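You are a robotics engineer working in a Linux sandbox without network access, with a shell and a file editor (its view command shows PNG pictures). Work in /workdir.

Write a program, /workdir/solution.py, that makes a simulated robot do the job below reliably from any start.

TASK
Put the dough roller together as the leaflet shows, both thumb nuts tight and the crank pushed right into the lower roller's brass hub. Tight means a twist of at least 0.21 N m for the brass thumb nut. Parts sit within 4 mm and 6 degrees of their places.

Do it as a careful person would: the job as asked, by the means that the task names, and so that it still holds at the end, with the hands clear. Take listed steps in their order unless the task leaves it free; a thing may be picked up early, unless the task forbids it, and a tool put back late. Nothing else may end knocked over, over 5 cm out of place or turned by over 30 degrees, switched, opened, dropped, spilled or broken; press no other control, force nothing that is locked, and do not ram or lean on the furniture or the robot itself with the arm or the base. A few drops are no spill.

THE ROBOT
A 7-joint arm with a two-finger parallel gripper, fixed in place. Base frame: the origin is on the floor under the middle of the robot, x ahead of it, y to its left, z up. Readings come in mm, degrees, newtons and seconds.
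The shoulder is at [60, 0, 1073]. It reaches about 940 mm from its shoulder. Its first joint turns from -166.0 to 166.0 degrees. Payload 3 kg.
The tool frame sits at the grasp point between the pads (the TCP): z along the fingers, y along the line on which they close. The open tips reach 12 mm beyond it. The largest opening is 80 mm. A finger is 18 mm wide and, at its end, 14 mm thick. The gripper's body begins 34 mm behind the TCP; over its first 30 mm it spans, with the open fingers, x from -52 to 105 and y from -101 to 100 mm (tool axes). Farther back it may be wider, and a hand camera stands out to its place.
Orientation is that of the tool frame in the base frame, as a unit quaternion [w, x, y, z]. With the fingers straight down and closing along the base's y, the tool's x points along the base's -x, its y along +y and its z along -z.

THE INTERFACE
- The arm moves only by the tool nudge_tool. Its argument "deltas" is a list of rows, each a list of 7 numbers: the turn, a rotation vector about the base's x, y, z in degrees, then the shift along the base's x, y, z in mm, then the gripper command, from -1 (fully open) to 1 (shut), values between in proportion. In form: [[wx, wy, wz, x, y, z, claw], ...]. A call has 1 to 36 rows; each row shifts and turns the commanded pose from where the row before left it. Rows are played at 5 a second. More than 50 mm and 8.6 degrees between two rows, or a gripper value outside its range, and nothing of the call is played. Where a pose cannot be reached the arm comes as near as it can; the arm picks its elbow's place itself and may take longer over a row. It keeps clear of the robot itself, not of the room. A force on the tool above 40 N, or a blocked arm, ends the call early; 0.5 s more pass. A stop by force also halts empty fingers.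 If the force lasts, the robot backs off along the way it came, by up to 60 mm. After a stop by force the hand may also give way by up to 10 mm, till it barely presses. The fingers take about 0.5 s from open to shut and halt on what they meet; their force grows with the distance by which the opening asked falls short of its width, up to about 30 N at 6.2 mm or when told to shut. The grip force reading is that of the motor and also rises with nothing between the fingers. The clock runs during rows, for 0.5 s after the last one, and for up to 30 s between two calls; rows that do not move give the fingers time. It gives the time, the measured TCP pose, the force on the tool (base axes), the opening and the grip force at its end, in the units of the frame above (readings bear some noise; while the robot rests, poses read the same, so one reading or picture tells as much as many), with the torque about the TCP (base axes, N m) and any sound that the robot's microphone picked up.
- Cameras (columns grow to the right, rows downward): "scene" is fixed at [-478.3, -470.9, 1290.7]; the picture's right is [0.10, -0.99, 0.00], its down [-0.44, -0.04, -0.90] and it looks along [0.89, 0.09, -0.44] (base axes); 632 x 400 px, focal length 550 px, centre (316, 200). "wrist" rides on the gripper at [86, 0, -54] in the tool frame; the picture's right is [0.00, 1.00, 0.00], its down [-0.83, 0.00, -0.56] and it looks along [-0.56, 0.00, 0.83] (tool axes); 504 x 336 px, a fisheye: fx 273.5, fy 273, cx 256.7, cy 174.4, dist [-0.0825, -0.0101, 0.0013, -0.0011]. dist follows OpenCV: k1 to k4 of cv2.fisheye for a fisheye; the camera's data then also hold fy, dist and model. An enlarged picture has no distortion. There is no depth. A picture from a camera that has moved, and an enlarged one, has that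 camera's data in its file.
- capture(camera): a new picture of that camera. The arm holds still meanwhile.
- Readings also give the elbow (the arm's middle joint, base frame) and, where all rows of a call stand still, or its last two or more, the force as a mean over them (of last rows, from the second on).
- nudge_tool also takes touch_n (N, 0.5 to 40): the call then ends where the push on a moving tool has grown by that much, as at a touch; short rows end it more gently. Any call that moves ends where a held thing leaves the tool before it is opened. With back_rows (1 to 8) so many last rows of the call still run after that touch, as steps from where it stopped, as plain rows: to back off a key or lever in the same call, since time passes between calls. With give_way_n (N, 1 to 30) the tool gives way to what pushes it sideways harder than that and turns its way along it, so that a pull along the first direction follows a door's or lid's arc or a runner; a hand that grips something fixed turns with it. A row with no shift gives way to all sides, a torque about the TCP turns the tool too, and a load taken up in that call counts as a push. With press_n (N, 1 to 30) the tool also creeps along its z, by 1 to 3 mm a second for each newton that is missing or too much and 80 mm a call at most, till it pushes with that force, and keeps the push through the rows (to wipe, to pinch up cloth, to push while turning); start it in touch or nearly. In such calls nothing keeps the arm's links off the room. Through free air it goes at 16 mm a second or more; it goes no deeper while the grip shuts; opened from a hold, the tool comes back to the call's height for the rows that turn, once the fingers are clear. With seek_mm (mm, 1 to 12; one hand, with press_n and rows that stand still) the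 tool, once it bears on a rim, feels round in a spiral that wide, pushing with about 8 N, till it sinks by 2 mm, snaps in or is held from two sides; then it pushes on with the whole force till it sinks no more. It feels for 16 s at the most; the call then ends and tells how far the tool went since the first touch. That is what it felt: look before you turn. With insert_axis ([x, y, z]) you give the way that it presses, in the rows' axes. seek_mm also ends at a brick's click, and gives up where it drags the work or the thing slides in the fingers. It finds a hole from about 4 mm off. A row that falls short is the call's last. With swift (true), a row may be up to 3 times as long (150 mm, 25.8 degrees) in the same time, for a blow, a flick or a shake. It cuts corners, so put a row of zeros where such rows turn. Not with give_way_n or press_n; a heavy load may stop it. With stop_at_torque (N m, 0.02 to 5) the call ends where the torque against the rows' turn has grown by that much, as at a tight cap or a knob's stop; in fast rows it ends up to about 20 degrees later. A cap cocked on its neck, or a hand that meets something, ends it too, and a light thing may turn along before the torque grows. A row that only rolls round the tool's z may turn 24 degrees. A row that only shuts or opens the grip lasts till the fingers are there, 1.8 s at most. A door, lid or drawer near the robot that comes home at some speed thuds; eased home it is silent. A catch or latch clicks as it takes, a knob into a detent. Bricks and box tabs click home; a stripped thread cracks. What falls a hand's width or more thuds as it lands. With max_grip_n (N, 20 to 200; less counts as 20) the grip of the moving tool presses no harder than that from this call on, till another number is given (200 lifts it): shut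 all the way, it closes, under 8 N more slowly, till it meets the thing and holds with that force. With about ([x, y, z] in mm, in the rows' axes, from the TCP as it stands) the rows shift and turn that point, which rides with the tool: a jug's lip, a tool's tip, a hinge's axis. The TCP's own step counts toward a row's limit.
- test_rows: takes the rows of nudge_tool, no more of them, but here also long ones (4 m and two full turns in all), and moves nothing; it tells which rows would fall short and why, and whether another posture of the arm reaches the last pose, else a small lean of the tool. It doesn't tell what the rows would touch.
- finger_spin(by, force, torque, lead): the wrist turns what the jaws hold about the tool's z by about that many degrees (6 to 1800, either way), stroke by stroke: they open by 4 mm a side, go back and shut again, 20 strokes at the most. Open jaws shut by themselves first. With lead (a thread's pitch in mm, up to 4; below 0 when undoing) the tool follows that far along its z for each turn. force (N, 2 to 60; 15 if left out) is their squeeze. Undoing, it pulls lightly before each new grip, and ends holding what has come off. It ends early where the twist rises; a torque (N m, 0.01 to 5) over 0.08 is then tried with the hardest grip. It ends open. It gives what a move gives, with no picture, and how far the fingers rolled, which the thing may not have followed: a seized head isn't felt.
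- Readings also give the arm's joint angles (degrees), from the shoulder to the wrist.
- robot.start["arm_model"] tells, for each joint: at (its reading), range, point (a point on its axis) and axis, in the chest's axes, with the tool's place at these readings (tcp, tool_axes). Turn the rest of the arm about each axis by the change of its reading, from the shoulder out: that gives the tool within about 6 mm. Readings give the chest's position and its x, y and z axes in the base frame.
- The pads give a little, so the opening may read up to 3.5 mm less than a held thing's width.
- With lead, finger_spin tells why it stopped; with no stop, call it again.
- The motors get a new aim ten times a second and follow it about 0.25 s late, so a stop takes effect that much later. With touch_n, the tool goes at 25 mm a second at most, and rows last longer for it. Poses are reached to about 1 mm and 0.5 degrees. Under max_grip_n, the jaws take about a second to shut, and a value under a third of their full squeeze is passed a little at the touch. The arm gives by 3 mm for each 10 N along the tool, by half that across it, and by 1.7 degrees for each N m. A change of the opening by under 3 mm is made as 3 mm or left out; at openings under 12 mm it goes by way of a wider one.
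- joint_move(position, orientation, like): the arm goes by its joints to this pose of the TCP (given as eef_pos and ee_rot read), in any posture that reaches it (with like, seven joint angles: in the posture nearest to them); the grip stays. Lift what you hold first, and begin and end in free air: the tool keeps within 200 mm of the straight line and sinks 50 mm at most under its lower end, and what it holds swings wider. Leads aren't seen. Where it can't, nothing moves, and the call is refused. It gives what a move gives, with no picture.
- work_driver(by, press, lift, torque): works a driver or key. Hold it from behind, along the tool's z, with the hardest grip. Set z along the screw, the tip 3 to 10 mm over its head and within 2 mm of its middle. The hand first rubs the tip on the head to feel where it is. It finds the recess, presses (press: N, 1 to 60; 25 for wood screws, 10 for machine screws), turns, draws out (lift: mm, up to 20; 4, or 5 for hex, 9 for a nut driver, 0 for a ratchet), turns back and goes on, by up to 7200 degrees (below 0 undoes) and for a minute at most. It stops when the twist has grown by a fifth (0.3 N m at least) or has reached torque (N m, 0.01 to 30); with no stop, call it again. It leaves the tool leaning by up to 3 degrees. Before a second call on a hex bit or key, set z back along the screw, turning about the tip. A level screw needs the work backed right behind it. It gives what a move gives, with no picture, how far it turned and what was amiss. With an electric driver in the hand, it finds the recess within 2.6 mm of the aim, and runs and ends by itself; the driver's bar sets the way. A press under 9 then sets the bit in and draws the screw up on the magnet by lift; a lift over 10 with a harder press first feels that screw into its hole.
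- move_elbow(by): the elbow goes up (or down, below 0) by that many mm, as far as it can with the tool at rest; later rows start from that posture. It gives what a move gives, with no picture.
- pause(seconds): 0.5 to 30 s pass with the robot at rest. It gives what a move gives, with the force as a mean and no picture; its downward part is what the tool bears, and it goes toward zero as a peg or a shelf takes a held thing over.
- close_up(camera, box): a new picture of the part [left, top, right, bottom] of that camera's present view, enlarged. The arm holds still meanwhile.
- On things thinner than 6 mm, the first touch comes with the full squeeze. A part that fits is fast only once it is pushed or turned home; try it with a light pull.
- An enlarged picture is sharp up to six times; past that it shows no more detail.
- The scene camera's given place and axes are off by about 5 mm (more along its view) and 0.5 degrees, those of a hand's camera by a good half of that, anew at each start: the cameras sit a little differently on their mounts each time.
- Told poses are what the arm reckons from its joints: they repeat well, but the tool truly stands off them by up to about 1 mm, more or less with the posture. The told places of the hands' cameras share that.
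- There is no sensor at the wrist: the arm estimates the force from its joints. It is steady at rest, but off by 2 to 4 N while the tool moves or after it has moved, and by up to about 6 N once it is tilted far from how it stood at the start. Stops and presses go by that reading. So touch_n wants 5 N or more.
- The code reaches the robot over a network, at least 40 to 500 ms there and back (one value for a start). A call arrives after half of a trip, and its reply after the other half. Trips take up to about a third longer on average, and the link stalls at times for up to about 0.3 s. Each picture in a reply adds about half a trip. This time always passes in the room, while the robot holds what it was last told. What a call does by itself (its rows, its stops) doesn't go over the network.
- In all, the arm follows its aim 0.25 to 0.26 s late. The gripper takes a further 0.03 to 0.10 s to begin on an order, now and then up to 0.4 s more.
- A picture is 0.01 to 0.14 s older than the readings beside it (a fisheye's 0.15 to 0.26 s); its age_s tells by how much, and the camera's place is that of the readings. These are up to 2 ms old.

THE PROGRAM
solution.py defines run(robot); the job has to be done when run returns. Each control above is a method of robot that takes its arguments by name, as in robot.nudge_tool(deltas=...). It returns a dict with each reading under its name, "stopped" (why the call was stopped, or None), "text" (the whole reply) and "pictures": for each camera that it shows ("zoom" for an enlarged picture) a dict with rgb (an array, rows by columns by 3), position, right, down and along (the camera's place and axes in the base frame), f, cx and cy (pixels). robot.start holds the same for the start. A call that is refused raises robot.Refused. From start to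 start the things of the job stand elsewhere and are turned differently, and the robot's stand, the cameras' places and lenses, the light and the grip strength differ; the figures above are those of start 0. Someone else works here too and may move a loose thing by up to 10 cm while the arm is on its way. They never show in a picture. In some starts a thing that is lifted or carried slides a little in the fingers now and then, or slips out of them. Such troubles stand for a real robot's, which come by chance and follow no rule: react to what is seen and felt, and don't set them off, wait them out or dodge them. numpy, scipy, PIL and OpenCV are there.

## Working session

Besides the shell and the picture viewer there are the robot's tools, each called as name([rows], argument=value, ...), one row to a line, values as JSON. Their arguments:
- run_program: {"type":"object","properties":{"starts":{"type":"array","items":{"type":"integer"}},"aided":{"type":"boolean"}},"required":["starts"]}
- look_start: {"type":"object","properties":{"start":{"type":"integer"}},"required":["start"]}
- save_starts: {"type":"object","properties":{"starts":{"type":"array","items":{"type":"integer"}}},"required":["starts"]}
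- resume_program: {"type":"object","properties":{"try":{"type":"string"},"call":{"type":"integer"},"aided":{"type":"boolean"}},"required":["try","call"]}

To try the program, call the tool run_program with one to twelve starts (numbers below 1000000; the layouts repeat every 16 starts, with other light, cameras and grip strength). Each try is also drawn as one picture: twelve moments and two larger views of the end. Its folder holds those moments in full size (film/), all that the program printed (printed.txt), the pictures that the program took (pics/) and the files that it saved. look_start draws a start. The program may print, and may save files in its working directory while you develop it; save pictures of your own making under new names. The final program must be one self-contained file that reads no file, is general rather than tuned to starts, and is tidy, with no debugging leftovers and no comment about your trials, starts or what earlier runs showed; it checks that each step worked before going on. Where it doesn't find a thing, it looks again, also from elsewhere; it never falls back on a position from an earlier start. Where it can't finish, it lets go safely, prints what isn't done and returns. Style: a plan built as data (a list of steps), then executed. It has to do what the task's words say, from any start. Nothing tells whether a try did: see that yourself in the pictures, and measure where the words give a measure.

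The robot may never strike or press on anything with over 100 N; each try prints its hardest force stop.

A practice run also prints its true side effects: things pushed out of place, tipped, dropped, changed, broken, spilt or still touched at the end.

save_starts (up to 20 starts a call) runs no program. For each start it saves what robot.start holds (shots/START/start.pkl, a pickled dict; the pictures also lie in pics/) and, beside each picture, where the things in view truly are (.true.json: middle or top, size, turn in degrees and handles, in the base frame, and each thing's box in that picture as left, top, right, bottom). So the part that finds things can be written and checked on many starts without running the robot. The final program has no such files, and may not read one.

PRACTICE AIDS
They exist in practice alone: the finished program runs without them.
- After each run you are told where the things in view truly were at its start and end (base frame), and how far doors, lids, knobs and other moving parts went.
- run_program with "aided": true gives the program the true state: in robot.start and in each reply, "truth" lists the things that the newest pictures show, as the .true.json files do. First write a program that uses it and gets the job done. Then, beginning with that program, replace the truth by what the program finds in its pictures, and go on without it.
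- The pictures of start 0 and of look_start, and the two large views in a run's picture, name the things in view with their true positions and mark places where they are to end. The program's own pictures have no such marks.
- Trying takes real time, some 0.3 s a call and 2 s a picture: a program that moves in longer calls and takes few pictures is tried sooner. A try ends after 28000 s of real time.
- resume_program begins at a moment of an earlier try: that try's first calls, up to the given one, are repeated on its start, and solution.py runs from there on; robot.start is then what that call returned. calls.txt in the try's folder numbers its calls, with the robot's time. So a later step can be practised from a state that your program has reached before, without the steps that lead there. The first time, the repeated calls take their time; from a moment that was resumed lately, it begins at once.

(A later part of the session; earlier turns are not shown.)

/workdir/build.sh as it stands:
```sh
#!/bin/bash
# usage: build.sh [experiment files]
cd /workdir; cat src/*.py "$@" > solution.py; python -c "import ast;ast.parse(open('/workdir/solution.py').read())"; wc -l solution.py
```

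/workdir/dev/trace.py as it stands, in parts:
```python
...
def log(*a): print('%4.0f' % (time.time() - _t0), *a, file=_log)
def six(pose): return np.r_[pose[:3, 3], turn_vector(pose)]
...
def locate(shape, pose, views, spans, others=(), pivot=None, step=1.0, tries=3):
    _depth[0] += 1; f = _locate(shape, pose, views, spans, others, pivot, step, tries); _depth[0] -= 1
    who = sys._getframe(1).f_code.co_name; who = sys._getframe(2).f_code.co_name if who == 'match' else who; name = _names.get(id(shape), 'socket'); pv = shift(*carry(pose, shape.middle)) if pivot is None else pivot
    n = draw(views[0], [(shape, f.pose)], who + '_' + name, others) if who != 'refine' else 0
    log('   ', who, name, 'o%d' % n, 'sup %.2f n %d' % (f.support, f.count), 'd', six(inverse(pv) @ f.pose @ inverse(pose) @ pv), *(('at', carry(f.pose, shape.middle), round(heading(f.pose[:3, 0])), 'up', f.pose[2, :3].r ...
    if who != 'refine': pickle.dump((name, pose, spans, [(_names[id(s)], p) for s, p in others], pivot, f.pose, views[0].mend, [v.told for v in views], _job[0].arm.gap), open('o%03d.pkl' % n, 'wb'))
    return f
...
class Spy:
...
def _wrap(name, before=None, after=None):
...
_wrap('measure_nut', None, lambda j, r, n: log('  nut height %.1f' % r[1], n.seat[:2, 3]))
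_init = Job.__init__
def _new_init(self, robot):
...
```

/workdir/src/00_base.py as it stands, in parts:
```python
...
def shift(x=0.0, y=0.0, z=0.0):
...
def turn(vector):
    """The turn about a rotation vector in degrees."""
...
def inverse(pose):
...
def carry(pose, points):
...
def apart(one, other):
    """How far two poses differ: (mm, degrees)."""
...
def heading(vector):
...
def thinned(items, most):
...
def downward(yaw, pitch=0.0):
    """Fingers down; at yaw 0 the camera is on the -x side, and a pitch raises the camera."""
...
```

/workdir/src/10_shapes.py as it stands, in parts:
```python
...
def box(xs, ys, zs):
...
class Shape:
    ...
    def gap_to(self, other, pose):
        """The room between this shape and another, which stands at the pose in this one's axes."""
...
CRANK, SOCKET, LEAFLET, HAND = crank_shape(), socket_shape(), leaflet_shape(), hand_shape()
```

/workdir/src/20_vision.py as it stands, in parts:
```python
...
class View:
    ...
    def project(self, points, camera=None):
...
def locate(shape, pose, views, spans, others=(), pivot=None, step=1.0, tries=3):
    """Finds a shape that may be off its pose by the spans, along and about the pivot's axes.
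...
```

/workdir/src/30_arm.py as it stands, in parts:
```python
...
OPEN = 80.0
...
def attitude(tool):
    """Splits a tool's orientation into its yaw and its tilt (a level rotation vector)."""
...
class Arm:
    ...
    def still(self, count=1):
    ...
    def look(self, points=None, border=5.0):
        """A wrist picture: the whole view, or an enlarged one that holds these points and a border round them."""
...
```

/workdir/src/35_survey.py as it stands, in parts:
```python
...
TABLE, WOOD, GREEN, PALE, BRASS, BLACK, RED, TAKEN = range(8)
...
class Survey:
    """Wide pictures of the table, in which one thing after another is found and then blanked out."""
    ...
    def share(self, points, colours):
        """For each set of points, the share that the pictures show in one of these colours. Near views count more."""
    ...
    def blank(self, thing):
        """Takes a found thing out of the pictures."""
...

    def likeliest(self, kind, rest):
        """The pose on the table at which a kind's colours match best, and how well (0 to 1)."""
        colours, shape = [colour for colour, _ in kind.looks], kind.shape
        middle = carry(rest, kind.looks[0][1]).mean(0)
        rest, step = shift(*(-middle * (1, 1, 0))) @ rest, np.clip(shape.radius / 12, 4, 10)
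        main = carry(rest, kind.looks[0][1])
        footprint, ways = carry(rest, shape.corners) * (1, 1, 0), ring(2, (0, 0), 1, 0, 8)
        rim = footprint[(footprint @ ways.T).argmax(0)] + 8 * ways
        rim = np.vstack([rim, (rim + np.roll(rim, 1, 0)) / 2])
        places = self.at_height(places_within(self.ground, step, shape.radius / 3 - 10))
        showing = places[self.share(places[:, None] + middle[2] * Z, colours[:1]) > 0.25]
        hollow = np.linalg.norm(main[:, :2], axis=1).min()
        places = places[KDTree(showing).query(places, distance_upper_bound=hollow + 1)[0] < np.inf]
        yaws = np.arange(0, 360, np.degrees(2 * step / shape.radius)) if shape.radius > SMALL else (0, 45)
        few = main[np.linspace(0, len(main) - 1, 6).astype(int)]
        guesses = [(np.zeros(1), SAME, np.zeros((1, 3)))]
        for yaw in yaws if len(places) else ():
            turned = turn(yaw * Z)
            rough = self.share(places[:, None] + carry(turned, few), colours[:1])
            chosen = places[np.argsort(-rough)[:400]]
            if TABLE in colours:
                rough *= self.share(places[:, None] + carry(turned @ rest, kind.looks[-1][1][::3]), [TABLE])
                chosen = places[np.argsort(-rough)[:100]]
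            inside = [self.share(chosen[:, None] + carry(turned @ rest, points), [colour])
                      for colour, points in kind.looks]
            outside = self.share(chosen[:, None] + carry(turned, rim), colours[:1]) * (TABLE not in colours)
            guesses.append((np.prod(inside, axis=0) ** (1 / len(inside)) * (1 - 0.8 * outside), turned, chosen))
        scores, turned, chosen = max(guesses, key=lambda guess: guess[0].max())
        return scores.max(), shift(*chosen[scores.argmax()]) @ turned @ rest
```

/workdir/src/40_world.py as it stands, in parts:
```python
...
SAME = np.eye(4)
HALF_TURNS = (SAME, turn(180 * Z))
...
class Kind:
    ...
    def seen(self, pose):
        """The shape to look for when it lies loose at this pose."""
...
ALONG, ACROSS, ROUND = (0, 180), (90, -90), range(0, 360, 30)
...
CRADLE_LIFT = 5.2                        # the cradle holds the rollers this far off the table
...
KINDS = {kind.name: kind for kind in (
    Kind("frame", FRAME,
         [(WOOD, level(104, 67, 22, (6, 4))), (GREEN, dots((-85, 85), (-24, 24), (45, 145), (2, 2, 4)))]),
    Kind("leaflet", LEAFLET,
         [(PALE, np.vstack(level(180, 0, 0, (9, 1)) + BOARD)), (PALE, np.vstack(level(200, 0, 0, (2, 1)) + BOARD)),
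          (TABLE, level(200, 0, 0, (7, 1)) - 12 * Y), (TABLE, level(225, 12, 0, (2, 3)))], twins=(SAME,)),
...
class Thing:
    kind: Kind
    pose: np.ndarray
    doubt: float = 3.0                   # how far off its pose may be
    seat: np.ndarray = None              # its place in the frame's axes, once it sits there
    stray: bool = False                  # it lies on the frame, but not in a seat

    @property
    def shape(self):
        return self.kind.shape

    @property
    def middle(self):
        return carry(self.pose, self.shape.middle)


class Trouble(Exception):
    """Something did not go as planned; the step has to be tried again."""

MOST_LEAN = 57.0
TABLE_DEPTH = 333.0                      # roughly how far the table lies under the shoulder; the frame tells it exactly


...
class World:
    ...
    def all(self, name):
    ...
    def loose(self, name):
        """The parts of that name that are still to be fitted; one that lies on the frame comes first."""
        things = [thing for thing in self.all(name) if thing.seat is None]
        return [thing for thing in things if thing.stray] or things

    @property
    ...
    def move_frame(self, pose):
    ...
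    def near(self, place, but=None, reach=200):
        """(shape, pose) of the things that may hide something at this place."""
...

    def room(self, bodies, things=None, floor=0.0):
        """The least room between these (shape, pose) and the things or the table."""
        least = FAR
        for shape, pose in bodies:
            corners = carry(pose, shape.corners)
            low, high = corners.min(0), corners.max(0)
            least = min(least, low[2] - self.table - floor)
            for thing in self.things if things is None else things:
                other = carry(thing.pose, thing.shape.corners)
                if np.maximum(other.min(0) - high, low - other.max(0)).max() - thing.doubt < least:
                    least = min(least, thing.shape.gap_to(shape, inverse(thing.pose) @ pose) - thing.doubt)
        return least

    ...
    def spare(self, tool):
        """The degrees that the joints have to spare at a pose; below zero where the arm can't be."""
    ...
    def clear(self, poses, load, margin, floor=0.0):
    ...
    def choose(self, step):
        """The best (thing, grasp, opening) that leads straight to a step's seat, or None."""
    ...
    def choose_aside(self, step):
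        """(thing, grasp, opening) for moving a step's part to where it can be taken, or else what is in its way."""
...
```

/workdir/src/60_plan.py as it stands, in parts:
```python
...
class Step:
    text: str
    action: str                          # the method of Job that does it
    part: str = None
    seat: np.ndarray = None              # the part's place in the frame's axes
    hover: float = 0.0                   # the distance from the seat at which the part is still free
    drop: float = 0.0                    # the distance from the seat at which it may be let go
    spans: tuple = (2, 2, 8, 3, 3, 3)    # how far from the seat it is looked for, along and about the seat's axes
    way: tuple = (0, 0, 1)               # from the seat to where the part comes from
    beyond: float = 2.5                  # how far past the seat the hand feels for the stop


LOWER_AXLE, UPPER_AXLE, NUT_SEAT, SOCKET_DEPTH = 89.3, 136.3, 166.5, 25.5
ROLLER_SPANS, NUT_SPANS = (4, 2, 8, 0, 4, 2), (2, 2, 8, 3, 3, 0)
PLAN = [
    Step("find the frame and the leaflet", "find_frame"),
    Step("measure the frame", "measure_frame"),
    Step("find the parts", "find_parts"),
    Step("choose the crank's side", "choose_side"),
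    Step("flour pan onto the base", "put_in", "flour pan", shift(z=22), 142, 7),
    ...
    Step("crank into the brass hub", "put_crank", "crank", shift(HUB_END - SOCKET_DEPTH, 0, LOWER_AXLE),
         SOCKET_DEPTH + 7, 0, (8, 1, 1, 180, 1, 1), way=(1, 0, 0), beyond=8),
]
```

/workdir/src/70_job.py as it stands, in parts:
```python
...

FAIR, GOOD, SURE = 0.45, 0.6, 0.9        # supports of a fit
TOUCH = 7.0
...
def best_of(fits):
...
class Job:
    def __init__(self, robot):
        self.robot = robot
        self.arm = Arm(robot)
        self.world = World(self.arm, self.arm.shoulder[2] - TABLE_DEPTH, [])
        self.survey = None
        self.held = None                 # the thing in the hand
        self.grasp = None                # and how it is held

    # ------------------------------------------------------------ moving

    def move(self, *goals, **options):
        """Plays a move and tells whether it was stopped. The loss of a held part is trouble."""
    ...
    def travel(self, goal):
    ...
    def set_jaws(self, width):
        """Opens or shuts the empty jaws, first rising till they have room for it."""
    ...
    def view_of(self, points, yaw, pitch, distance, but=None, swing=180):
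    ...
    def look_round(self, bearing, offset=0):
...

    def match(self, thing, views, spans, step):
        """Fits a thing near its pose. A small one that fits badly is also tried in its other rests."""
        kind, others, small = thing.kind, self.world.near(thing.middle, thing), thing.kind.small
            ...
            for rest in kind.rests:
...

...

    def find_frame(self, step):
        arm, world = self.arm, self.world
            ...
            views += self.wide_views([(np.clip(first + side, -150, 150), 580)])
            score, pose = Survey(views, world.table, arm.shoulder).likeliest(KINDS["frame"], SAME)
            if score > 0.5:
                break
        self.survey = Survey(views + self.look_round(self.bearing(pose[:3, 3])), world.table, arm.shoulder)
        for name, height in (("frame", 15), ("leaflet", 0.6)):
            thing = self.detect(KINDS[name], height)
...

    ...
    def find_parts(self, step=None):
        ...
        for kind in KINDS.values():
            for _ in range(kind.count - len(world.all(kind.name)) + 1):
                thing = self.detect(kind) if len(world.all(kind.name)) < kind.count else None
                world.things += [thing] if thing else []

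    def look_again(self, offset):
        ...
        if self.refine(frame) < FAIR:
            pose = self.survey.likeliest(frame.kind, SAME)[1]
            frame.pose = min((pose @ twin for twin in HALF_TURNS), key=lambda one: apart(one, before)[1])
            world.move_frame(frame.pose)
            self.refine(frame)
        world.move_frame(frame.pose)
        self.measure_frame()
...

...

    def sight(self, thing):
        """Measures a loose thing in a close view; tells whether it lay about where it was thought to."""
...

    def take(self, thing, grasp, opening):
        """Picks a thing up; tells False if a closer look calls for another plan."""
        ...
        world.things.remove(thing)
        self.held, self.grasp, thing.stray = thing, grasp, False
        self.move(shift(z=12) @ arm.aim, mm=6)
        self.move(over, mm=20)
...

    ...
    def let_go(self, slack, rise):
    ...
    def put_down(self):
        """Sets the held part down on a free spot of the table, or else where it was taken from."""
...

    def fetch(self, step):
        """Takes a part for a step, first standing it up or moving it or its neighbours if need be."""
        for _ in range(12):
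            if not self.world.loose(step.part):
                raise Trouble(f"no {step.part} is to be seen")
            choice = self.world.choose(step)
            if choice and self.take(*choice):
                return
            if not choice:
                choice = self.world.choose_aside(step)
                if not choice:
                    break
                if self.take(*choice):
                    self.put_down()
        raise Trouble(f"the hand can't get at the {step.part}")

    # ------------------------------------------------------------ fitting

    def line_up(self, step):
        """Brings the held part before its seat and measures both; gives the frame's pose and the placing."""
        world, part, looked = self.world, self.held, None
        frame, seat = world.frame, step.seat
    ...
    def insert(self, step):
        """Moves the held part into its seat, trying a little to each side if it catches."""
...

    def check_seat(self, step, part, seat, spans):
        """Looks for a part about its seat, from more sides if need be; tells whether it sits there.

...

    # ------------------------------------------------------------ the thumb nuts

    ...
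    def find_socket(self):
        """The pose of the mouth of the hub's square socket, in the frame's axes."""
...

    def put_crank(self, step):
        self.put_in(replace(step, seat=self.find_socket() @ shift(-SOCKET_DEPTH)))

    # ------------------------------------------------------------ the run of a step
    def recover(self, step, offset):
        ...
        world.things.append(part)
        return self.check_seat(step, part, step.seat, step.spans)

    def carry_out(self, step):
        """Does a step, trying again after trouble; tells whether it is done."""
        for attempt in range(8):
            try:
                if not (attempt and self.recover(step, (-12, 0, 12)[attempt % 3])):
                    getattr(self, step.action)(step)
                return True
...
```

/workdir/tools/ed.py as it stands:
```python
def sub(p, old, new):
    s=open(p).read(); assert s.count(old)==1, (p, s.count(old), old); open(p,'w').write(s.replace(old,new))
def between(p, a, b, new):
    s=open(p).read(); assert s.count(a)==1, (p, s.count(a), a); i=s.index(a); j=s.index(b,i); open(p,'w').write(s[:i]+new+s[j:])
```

```bash
cd /workdir && PYTHONPATH=tools python - <<'E'
from ed import *
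V,S,W,P,J,H='src/20_vision.py','src/35_survey.py','src/40_world.py','src/60_plan.py','src/70_job.py','src/10_shapes.py'
between(S,'    def likeliest(self','        colours, shape = ','''    def guesses(self, kind, rest):
        """Up to three poses on the table at which a kind's colours match, as (score, pose), the best first."""
''')
s=open(S).read(); i=s.index('        few = main[')
s=s[:i]+'''        rows = [np.zeros((0, 5))]
        for yaw in yaws if len(places) else ():
            turned = turn(yaw * Z)
            rough = self.share(places[:, None] + carry(turned, thinned(main, 6)), colours[:1])
            chosen = places[np.argsort(-rough)[:400]]
            if TABLE in colours:
                rough *= self.share(places[:, None] + carry(turned @ rest, kind.looks[-1][1][::3]), [TABLE])
                chosen = places[np.argsort(-rough)[:100]]
            inside = [self.share(chosen[:, None] + carry(turned @ rest, points), [colour])
                      for colour, points in kind.looks]
            outside = self.share(chosen[:, None] + carry(turned, rim), colours[:1]) * (TABLE not in colours)
            scores = np.prod(inside, axis=0) ** (1 / len(inside)) * (1 - 0.8 * outside)
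            rows.append(np.c_[scores, np.full(len(chosen), yaw), chosen][scores > 0.35])
        rows, found = np.vstack(rows), []
        while len(rows) and len(found) < 3:
            score, yaw, *place = rows[rows[:, 0].argmax()]
            found.append((score, shift(*place) @ turn(yaw * Z) @ rest))
            rows = rows[np.linalg.norm(rows[:, 2:] - place, axis=1) > 15 + shape.radius / 4]
        return found

'''
open(S,'w').write(s)

sub(W,'''    stray: bool = False                  # it lies on the frame, but not in a seat
''','''    stray: bool = False                  # it lies on the frame, but not in a seat
    inspected: bool = False              # its pose was found in close views from several sides
''')
sub(W,'''        """The parts of that name that are still to be fitted; one that lies on the frame comes first."""
        things = [thing for thing in self.all(name) if thing.seat is None]
        return [thing for thing in things if thing.stray] or things
''','''        """The parts of that name to be fitted next: one that lies on the frame comes first, a vague one last."""
        things = [thing for thing in self.all(name) if thing.seat is None]
        return [one for one in things if one.stray] or [one for one in things if one.doubt < VAGUE] or things
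''')
sub(W,'''MOST_LEAN = 57.0
''','''MOST_LEAN = 57.0
VAGUE = 6.0                              # the doubt of a part whose edges don't fit well
''')
sub(W,'''    def room(self, bodies''','''    def clashes(self, thing):
        """Whether a thing would reach deep into another one."""
        return any(other.shape.gap_to(thing.shape, inverse(other.pose) @ thing.pose) < -7
                   for other in self.things if other is not thing)

    def room(self, bodies''')

between(J,'    def match(self','    def find_frame(','''    def match(self, thing, views, spans, step, enough):
        """Fits a thing near its pose. A small one is also tried in its other rests till its support is enough."""
        kind, others, small = thing.kind, self.world.near(thing.middle, thing), thing.kind.small
        shape = kind.seen(thing.pose) if small or step < 2 else kind.shape
        fits = [locate(shape, thing.pose, views, (*spans, 0.2, 0.2, 90 if small else 8), others, step=step)]
        for rest in kind.rests:
            if small and not thing.stray and best_of(fits).support < enough:
                pose = shift(*(thing.middle - carry(rest, kind.shape.middle))[:2], self.world.table) @ rest
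                fits.append(locate(kind.seen(pose), pose, views, (18, 18, 0.6, 0.2, 0.2, 180), others, step=2))
        return best_of(fits)

    def refine(self, thing, height=0.6):
        """Fits a thing's edges to the survey's pictures; gives the support."""
        views = sorted(self.survey.views,
                       key=lambda view: np.linalg.norm(view.project(thing.middle) - view.middle + (0, 45)))
        found = self.match(thing, views[:4], (12, 12, height), 2 if thing.kind.small else 3, CLEAR)
        thing.pose = found.pose
        return found.support

    def detect(self, kind, height=0.6):
        """Finds one more thing of a kind in the survey's pictures, or None."""
        rests = (SAME, shift(z=20)) if kind.small else kind.rests
        guesses = sorted(chain(*(self.survey.guesses(kind, rest) for rest in rests)), key=lambda pair: -pair[0])
        best, most = None, 0.25
        for _, pose in guesses[:3]:
            thing = Thing(kind, pose, {"leaflet": 8.0, "cradle": 4.0}.get(kind.name, 2.5))
            if "roller" in kind.name and any(np.linalg.norm(cradle.middle - thing.middle) < 60
                                             for cradle in self.world.all("cradle")):
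                thing.pose = shift(z=CRADLE_LIFT) @ pose
            support = self.refine(thing, height) if most < 0.5 else 0
            if support > most and not self.world.clashes(thing):
                best, most = thing, support
        if best:
            best.doubt = max(best.doubt, VAGUE * (most < 0.5))
            self.survey.blank(best)
        return best

''')
sub(J,'''            score, pose = Survey(views, world.table, arm.shoulder).likeliest(KINDS["frame"], SAME)
            if score > 0.5:
                break
        self.survey = Survey(views + self.look_round(self.bearing(pose[:3, 3])), world.table, arm.shoulder)
''','''            guesses = Survey(views, world.table, arm.shoulder).guesses(KINDS["frame"], SAME)
            if guesses and guesses[0][0] > 0.5:
                break
        bearing = self.bearing(guesses[0][1][:3, 3]) if guesses else first
        self.survey = Survey(views + self.look_round(bearing), world.table, arm.shoulder)
''')
sub(J,'''            for _ in range(kind.count - len(world.all(kind.name)) + 1):
                thing = self.detect(kind) if len(world.all(kind.name)) < kind.count else None
                world.things += [thing] if thing else []
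''','''            while len(world.all(kind.name)) < kind.count and (thing := self.detect(kind)):
                world.things.append(thing)
''')
sub(J,'''            pose = self.survey.likeliest(frame.kind, SAME)[1]
            frame.pose = min((pose @ twin for twin in HALF_TURNS), key=lambda one: apart(one, before)[1])
            world.move_frame(frame.pose)
            self.refine(frame)
''','''            for _, pose in self.survey.guesses(frame.kind, SAME)[:1]:
                world.move_frame(min((pose @ twin for twin in HALF_TURNS), key=lambda one: apart(one, before)[1]))
                self.refine(frame)
''')
sub(J,'FAIR, GOOD, SURE = 0.45, 0.6, 0.9        # supports of a fit','FAIR, GOOD, CLEAR, SURE = 0.45, 0.6, 0.75, 0.9   # supports of a fit')
between(J,'    def sight(self','    def take(','''    def inspect(self, thing):
        """Finds the pose of a part that may lie aslant or on something, in close views from three sides."""
        world, kind, middle = self.world, thing.kind, thing.middle
        points = np.vstack([carry(thing.pose, thing.shape.corners) + way for way in box((-20, 20), (-20, 20), (0, 20))])
        views = [self.view_of(points, self.bearing(middle) + side, 0, 130 + 1.5 * kind.shape.radius, thing, 60)
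                 for side in (-70, 40, 150)]
        others, fits = world.near(middle, thing), []
        for rest in kind.rests if kind.small else [None]:
            if rest is None:
                pose, spans, step = shift(z=12) @ thing.pose, (16, 16, 20, 25, 25, 10), 4
            else:
                pose = shift(*(middle - carry(rest, kind.shape.middle))[:2], world.table + 12) @ rest
                spans, step = (18, 18, 12, 24, 24, 180), 3
            fits.append(locate(kind.seen(pose), pose, views, spans, others, step=step, tries=6))
        found = best_of(fits)
        if found.support < (GOOD if kind.small else FAIR):
            world.things.remove(thing)
        thing.pose, thing.doubt, thing.inspected = found.pose, 1.0, True

    def sight(self, thing):
        """Measures a loose thing in a close view; tells whether it lay about where it was thought to."""
        view = self.arm.look(carry(thing.pose, thing.shape.corners), 14)
        found = self.match(thing, [view], (9, 9, 0.6), 1, SURE)
        if found.support < (FAIR if thing.inspected else CLEAR if thing.kind.small else GOOD):
            if thing.inspected or found.support < FAIR and not self.wary:
                thing.stray = False
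                raise Trouble(f"the {thing.kind.name} is not where it was")
            thing.doubt = VAGUE
            return False
        pose = min((found.pose @ spin for spin in thing.kind.spins), key=lambda one: apart(one, thing.pose)[1])
        distance, angle = apart(pose, thing.pose)
        thing.pose, thing.doubt = pose, 1.0
        return distance < 6 and angle < 12

''')
between(J,'    def fetch(self','    # ------------------------------------------------------------ fitting','''    def fetch(self, step):
        """Takes a part for a step, first standing it up or moving it or its neighbours if need be."""
        world = self.world
        for _ in range(14):
            parts = world.loose(step.part)
            if not parts:
                raise Trouble(f"no {step.part} is to be seen")
            direct = parts[0].doubt < VAGUE and world.choose(step)
            choice = direct or parts[0].doubt < VAGUE and world.choose_aside(step)
            if not choice:
                parts = [part for part in parts if not part.inspected]
                if not parts:
                    break
                self.inspect(parts[0])
            elif self.take(*choice):
                if direct:
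                    return
                self.put_down()
        raise Trouble(f"the hand can't get at the {step.part}")

''')
sub(J,'''        self.held, self.grasp, thing.stray = thing, grasp, False
''','''        self.held, self.grasp, thing.stray, thing.inspected = thing, grasp, False, False
''')
sub(J,'''        self.grasp = None                # and how it is held
''','''        self.grasp = None                # and how it is held
        self.wary = False                # the present step has failed more than once
''')
sub(J,'''        for attempt in range(8):
            try:
''','''        for attempt in range(8):
            self.wary = attempt > 1
            try:
''')
between(J,'    def check_seat(','    # ------------------------------------------------------------ the thumb nuts','''    def check_seat(self, step, part, seat):
        """Looks for a part about its seat, from more sides if need be; tells whether it sits there.

        If it shows there but is off its seat, it stays known as a stray; if it doesn't show, it is forgotten.
        """
        world, views, turning = self.world, [], step.spans[3] > 90
        pivot = part.pose if turning else part.pose @ shift(*part.shape.middle)
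        corners = part.shape.solids[0] if turning else part.shape.corners
        points = thinned(part.shape.wire, 12 if turning else 60)
        points = np.vstack([carry(part.pose @ turn(roll * X), points) for roll in (ROUND if turning else (0,))])
        yaw = heading(-world.frame.pose[:3, 0]) if turning else attitude(self.arm.pose)[0]
        least = GOOD if part.kind.small else FAIR
        for side, enough in zip((70, -70, 0) if turning else (0, 70, -70), (CLEAR, CLEAR, least)):
            swing = 180 if not side else 40 if turning else 100
            views.append(self.view_of(points, yaw + side, 0, 120 + 1.3 * part.shape.radius, part, swing))
            found = locate(part.shape, part.pose, views, step.spans, world.near(part.middle, part), pivot)
            off = inverse(world.frame.pose @ seat) @ found.pose
            roll = turn(turning * heading(off[1:3, 1]) * X)
            if found.support > enough and np.linalg.norm(carry(off - roll, corners), axis=1).max() < step.limit:
                part.seat, part.pose, part.doubt, part.stray = seat @ roll, world.frame.pose @ seat @ roll, 0.3, False
                return True
        part.pose, part.doubt, part.stray = found.pose, 0.5, True
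        if found.support < least:
            world.things.remove(part)
        return False

    def put_in(self, step):
        self.fetch(step)
        part = self.held
        seat = self.insert(step)
        self.let_go(7, 25)
        part.pose, part.doubt = self.world.frame.pose @ seat, 0.3
        if not self.check_seat(step, part, seat):
            raise Trouble(f"the {step.part} does not sit in its place")

''')
sub(J,'''        return self.check_seat(step, part, step.seat, step.spans)''','''        return self.check_seat(step, part, step.seat)''')
sub(J,'''    def put_crank(self, step):
        self.put_in(replace(step, seat=self.find_socket() @ shift(-SOCKET_DEPTH)))
''','''    def press_crank(self, step, crank):
        """Pushes a crank that hangs in the hub, but not right in, with the shut finger tips."""
        world, frame = self.world, self.world.frame.pose
        out = (inverse(frame) @ crank.pose)[0, 3] - step.seat[0, 3]
        before = frame @ shift(out + step.seat[0, 3] + 62, 0, LOWER_AXLE + 8)
        stroke = shift(*((-out - 22) * frame[:3, 0]))
        tools = [before @ turn(slant * Y) @ downward(yaw) for slant in (18, 32, 46) for yaw in ROUND]
        tools = [tool for tool in tools if world.spare(tool) > 4 and world.room([(HAND, stroke @ tool)]) > 2]
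        if not tools:
            raise Trouble("the hand has no room to push the crank")
        self.set_jaws(0)
        self.travel(tools[0])
        self.move(stroke @ self.arm.aim, touch_n=14, mm=3)
        self.move(tools[0], mm=10)
        if not self.check_seat(step, crank, step.seat):
            raise Trouble("the crank does not go right in")

    def put_crank(self, step):
        for crank in self.world.loose(step.part):
            if crank.stray:
                return self.press_crank(step, crank)
        self.put_in(replace(step, seat=self.find_socket() @ shift(-SOCKET_DEPTH)))
''')
sub(P,'''    beyond: float = 2.5                  # how far past the seat the hand feels for the stop
''','''    beyond: float = 2.5                  # how far past the seat the hand feels for the stop
    limit: float = 3.8                   # how far off the seat its corners may be seen in the end
''')
sub(P,'166.5, 25.5','166.5, 24.4')
sub(P,'way=(1, 0, 0), beyond=8)','way=(1, 0, 0), beyond=8, limit=2.5)')
E
sed -i "s/who = sys._getframe(1).f_code.co_name; who/who = sys._getframe(1).f_code.co_name; who/" dev/trace.py
sed -i "s/if who in ('refine', 'sight')/if who in ('refine', 'sight', 'inspect')/" dev/trace.py
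./build.sh; cat dev/t_find2.py | head -40; cat dev/t_plan.py; cat dev/t_77.py
```

```text
1807 solution.py
from t_find import *
import collections
for a in map(int,sys.argv[1:]):
    w=world(a%16); t0=time.time(); S=Survey(sets(a),740,w.arm.shoulder); found=[]; out=[]
    for kind in KINDS.values():
        lo=[]
        for k in range(kind.count+1):
            sc,P=S.likeliest(kind,kind.rests[0])
            if k==kind.count: out.append('%s %.2f/%.2f/%.2f'%(kind.name.split()[0][:5],min(l[0] for l in lo),sc,min(l[1] for l in lo))); break
            t=Thing(kind,P); e0=err(t,w); big=kind.shape.radius>35
            vs=sorted(S.views,key=lambda v:np.linalg.norm(v.project(t.middle)-(256,130)))[:4]
            f=locate(kind.shape,P,vs,(12,12,6*('roller' in kind.name),0,0,8 if big else 90),[(u.shape,u.pose) for u in found],step=3 if big else 2)
            t.pose=f.pose; found.append(t); S.blank(t); e=err(t,w); lo.append((sc,f.support))
            if (e[0]>7 or abs(e[1])>8): print('  !!',a,'%-14s score %.2f err %.1f %.0f | sup %.2f n %d err %.1f %.0f'%(kind.name,sc,*e0,f.support,f.count,*e))
    print(a,' '.join(out),'t %.0f'%(time.time()-t0))
from off import *
def carry_to(w,th,g,op,goal):
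    arm=w.arm; tool=th.pose@g.pose; arm.gap=op
    try:
        r1=w.route(w.above(tool)); arm.aim=shift(z=30)@tool; arm.gap=g.width; w.things.remove(th)
        r2=w.route(goal,(th.shape,inverse(g.pose))); arm.aim=shift(z=30)@goal
        info='z1 %.0f z2 %.0f'%(max(p[2,3] for p in r1),max(p[2,3] for p in r2))
    except Trouble as e: info='TROUBLE '+str(e); arm.aim=arm.home_pose
    if th not in w.things: w.things.append(th)
    return info
for s in map(int,sys.argv[1:]):
    w=world(s); arm=w.arm; t0=time.time(); print('start',s)
    if s in (11,): w.frame.pose=w.frame.pose@turn(180*Z)
    for step in PLAN:
        if not step.part: continue
        t=time.time()
        for _ in range(3):
            c=w.choose(step)
            if c: break
            a=w.choose_aside(step)
            if not a: break
            th,g,op=a; P=w.spot(th,g); print('   aside',th.kind.name,'for',step.text,'cost',g.cost,w.taking(th,g),carry_to(w,th,g,op,w.above(P@g.pose)),'t %.1f'%(time.time()-t)); th.pose=P
        if not c: print('   NONE',step.text); continue
        th,g,op=c; pl=w.placing(step,g); tk=w.taking(th,g); t1=time.time(); tool=th.pose@g.pose
        info=carry_to(w,th,g,op,w.frame.pose@shift(*(step.hover*np.array(step.way)))@pl[1]@g.pose)
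        if pl[0]+tk[0]>(21 if 'lower' in step.text else 5) or 'TROU' in info or time.time()-t>4 or len(sys.argv)==2:
            print('   %-28s take %.1f open %.0f lean'%(step.text,tk[0],op),attitude(tool)[1],'place %.1f short %.1f'%(pl[0],pl[2]),info,'t %.1f %.1f'%(t1-t,time.time()-t1))
        th.seat=pl[1]; th.pose=w.frame.pose@pl[1]; th.doubt=.3
from rep import *
w=state('024_start77',297); pad,=w.loose('pressure pad'); print(six(pad.pose), pad.middle)
for g in (*pad.kind.grasps,*pad.kind.tilts):
    tool=pad.pose@g.pose
    if lean(tool)<57:
        others=[o for o in w.things if o is not pad]
        print(g.cost, g.width, 'lean %.0f'%lean(tool), 'room %.1f'%w.hand_room(tool,g.width+10,others,-FAR), 'self %.1f'%w.hand_room(tool,g.width+10,[replace(pad,doubt=1.)]), 'spare %.0f %.0f'%(w.spare(tool), w.spare(w.above(tool))), w.taking(pad,g), w.spot(pad,g) is not None)
```

```bash
cd /workdir && cat > dev/drop.py <<'E'

# ======== forced drops (development only) ========
import os, random
_rng = random.Random(int(os.getcwd().split('start')[-1]) if 'start' in os.getcwd() else 0)
_drop = dict(left=4, count=None, truth={})
_play, _take0 = Arm.play, Job.take
def _take(self, thing, grasp, opening):
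    _drop['count'] = _rng.choice([_rng.randint(2, 6), _rng.randint(6, 26)]) if _drop['left'] and _rng.random() < 0.27 else None
    return _take0(self, thing, grasp, opening)
Job.take = _take
def _play2(self, rows, **options):
    job = _job[0]
    if job.held and _drop['count'] is not None and not options:
        if _drop['count'] < len(rows):
            k = _drop['count']; _drop['count'] = None; _drop['left'] -= 1
            rows = [list(r) for r in rows[:k + 6]] + self.still(max(0, k + 7 - len(rows)))
            for r in rows[k:k + 2]: r[6] = float(1 - 2 * (job.grasp.width + 14) / OPEN)
            at = self.aim[:3, 3] + np.sum([r[3:6] for r in rows[:k + 1]], axis=0)
            log('  FORCED DROP', job.held.kind.name, 'row', k, 'at', at, 'in frame', carry(inverse(job.world.frame.pose), at))
            _drop['kind'] = job.held.kind.name
            _play(self, rows); _play(self, self.still(3)); return self.reply['stopped']
        _drop['count'] -= len(rows)
    return _play(self, rows, **options)
Arm.play = _play2
_look0 = Arm.look
def _look(self, *a, **k):
    return _look0(self, *a, **k)
_get0 = Spy.__getattr__
def _get(s, name):
    call = _get0(s, name)
    def call2(**kw):
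        r = call(**kw)
        for t in r.get('truth') or []: _drop['truth'][t['name'], tuple(np.round(t['centre'], -0))] = t
        return r
    return call2
Spy.__getattr__ = _get
def _after(job, r, *a):
    for (name, _), t in _drop['truth'].items():
        if _drop.get('kind', '?') in name: log('  TRUTH', name, t['centre'], t.get('size'), t.get('yaw'))
    pickle.dump(dict(mend=job.arm.mend, table=job.world.table, ground=job.world.ground, claw=job.arm.claw, step='', things=[(t.kind.name, t.pose, t.doubt, t.seat) for t in job.world.things]), open('state%d.pkl' % job.robot.calls, 'wb'))
    log('  surveyed #%d' % job.robot.calls)
_wrap('look_again', lambda j, *a: _drop['truth'].clear(), _after)
E
python - <<'E'
s=open('/workdir/dev/trace.py').read()
if "_wrap('inspect'" not in s:
    s=s.replace("_init = Job.__init__","_wrap('inspect', lambda j, t: log('  inspect #%d' % j.robot.calls, t.kind.name, t.middle), lambda j, r, t: log('  inspected', t in j.world.things, six(t.pose)))\n_wrap('detect', None, lambda j, r, k, *a: log('  detect', k.name, None if r is None else (r.middle, 'up', r.pose[2, :3].round(1), r.doubt)))\n_init = Job.__init__")
    s=s.replace("    log('   ', who, name, 'o%d' % n,","    if who != 'refine' or f.support < 0.6 and spans[5] < 180: log('   ', who, name, 'o%d' % n,")
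open('/workdir/dev/trace.py','w').write(s)
E
cat > dev/short2.py <<'E'
PLAN[:] = [s for s in PLAN if s.action not in ('tighten', 'run_down')]
E
./build.sh; time (OMP_NUM_THREADS=1 python dev/t_plan.py 0 1 2 3 4 5 6 7 > /tmp/p1.txt 2>&1 & OMP_NUM_THREADS=1 python dev/t_plan.py 8 9 10 11 12 13 14 15 > /tmp/p2.txt 2>&1; wait); cat /tmp/p1.txt /tmp/p2.txt | cut -c1-170
```

```text
1807 solution.py
start 0
start 1
start 2
   aside flour pan for flour pan onto the base cost 2.0 (0.0, 18.5) z1 1016 z2 820 t 3.2
   aside bearing block for second upper bearing block cost 2.5 (np.float64(0.8489915254302673), 39.7) z1 974 z2 901 t 1.3
start 3
   aside bearing block for second upper bearing block cost 2.0 (0.0, 39.7) z1 974 z2 901 t 1.2
start 4
start 5
   aside bearing block for second upper bearing block cost 2.0 (0.0, 39.7) z1 974 z2 879 t 1.0
   second pressure pad          take 1.1 open 40 lean [-15.4  18.4   0. ] place 4.8 short 9.0 z1 954 z2 968 t 0.5 0.2
start 6
   aside bearing block for second upper bearing block cost 2.0 (0.0, 39.7) z1 974 z2 901 t 1.2
   aside pressure pad for second pressure pad cost 2.0 (np.float64(2.487077513751157), 47.5) z1 954 z2 908 t 2.2
   second pressure pad          take 0.0 open 40 lean [-0.  0.  0.] place 3.2 short 6.0 z1 850 z2 968 t 3.6 0.4
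start 7
   aside crank for crank into the brass hub cost 2.0 (np.float64(0.9978953451418591), 20.2) z1 975 z2 820 t 0.9
start 8
start 9
   aside bearing block for second upper bearing block cost 2.5 (0.0, 39.7) z1 974 z2 857 t 0.9
start 10
start 11
   aside bearing block for second upper bearing block cost 4.0 (np.float64(1.56512797735367), 39.7) z1 974 z2 857 t 1.3
start 12
start 13
start 14
   aside bearing block for second upper bearing block cost 2.0 (0.0, 39.7) z1 974 z2 879 t 1.0
start 15
   crank into the brass hub     take 2.4 open 31 lean [ 6.8 -4.2  0. ] place 2.6 short 0.0 z1 975 z2 968 t 0.4 1.4
real	1m38.119s
user	2m57.562s
sys	0m0.283s
```

```bash
cd /workdir && ./build.sh dev/trace.py dev/drop.py dev/short2.py
```

```text
1925 solution.py
```

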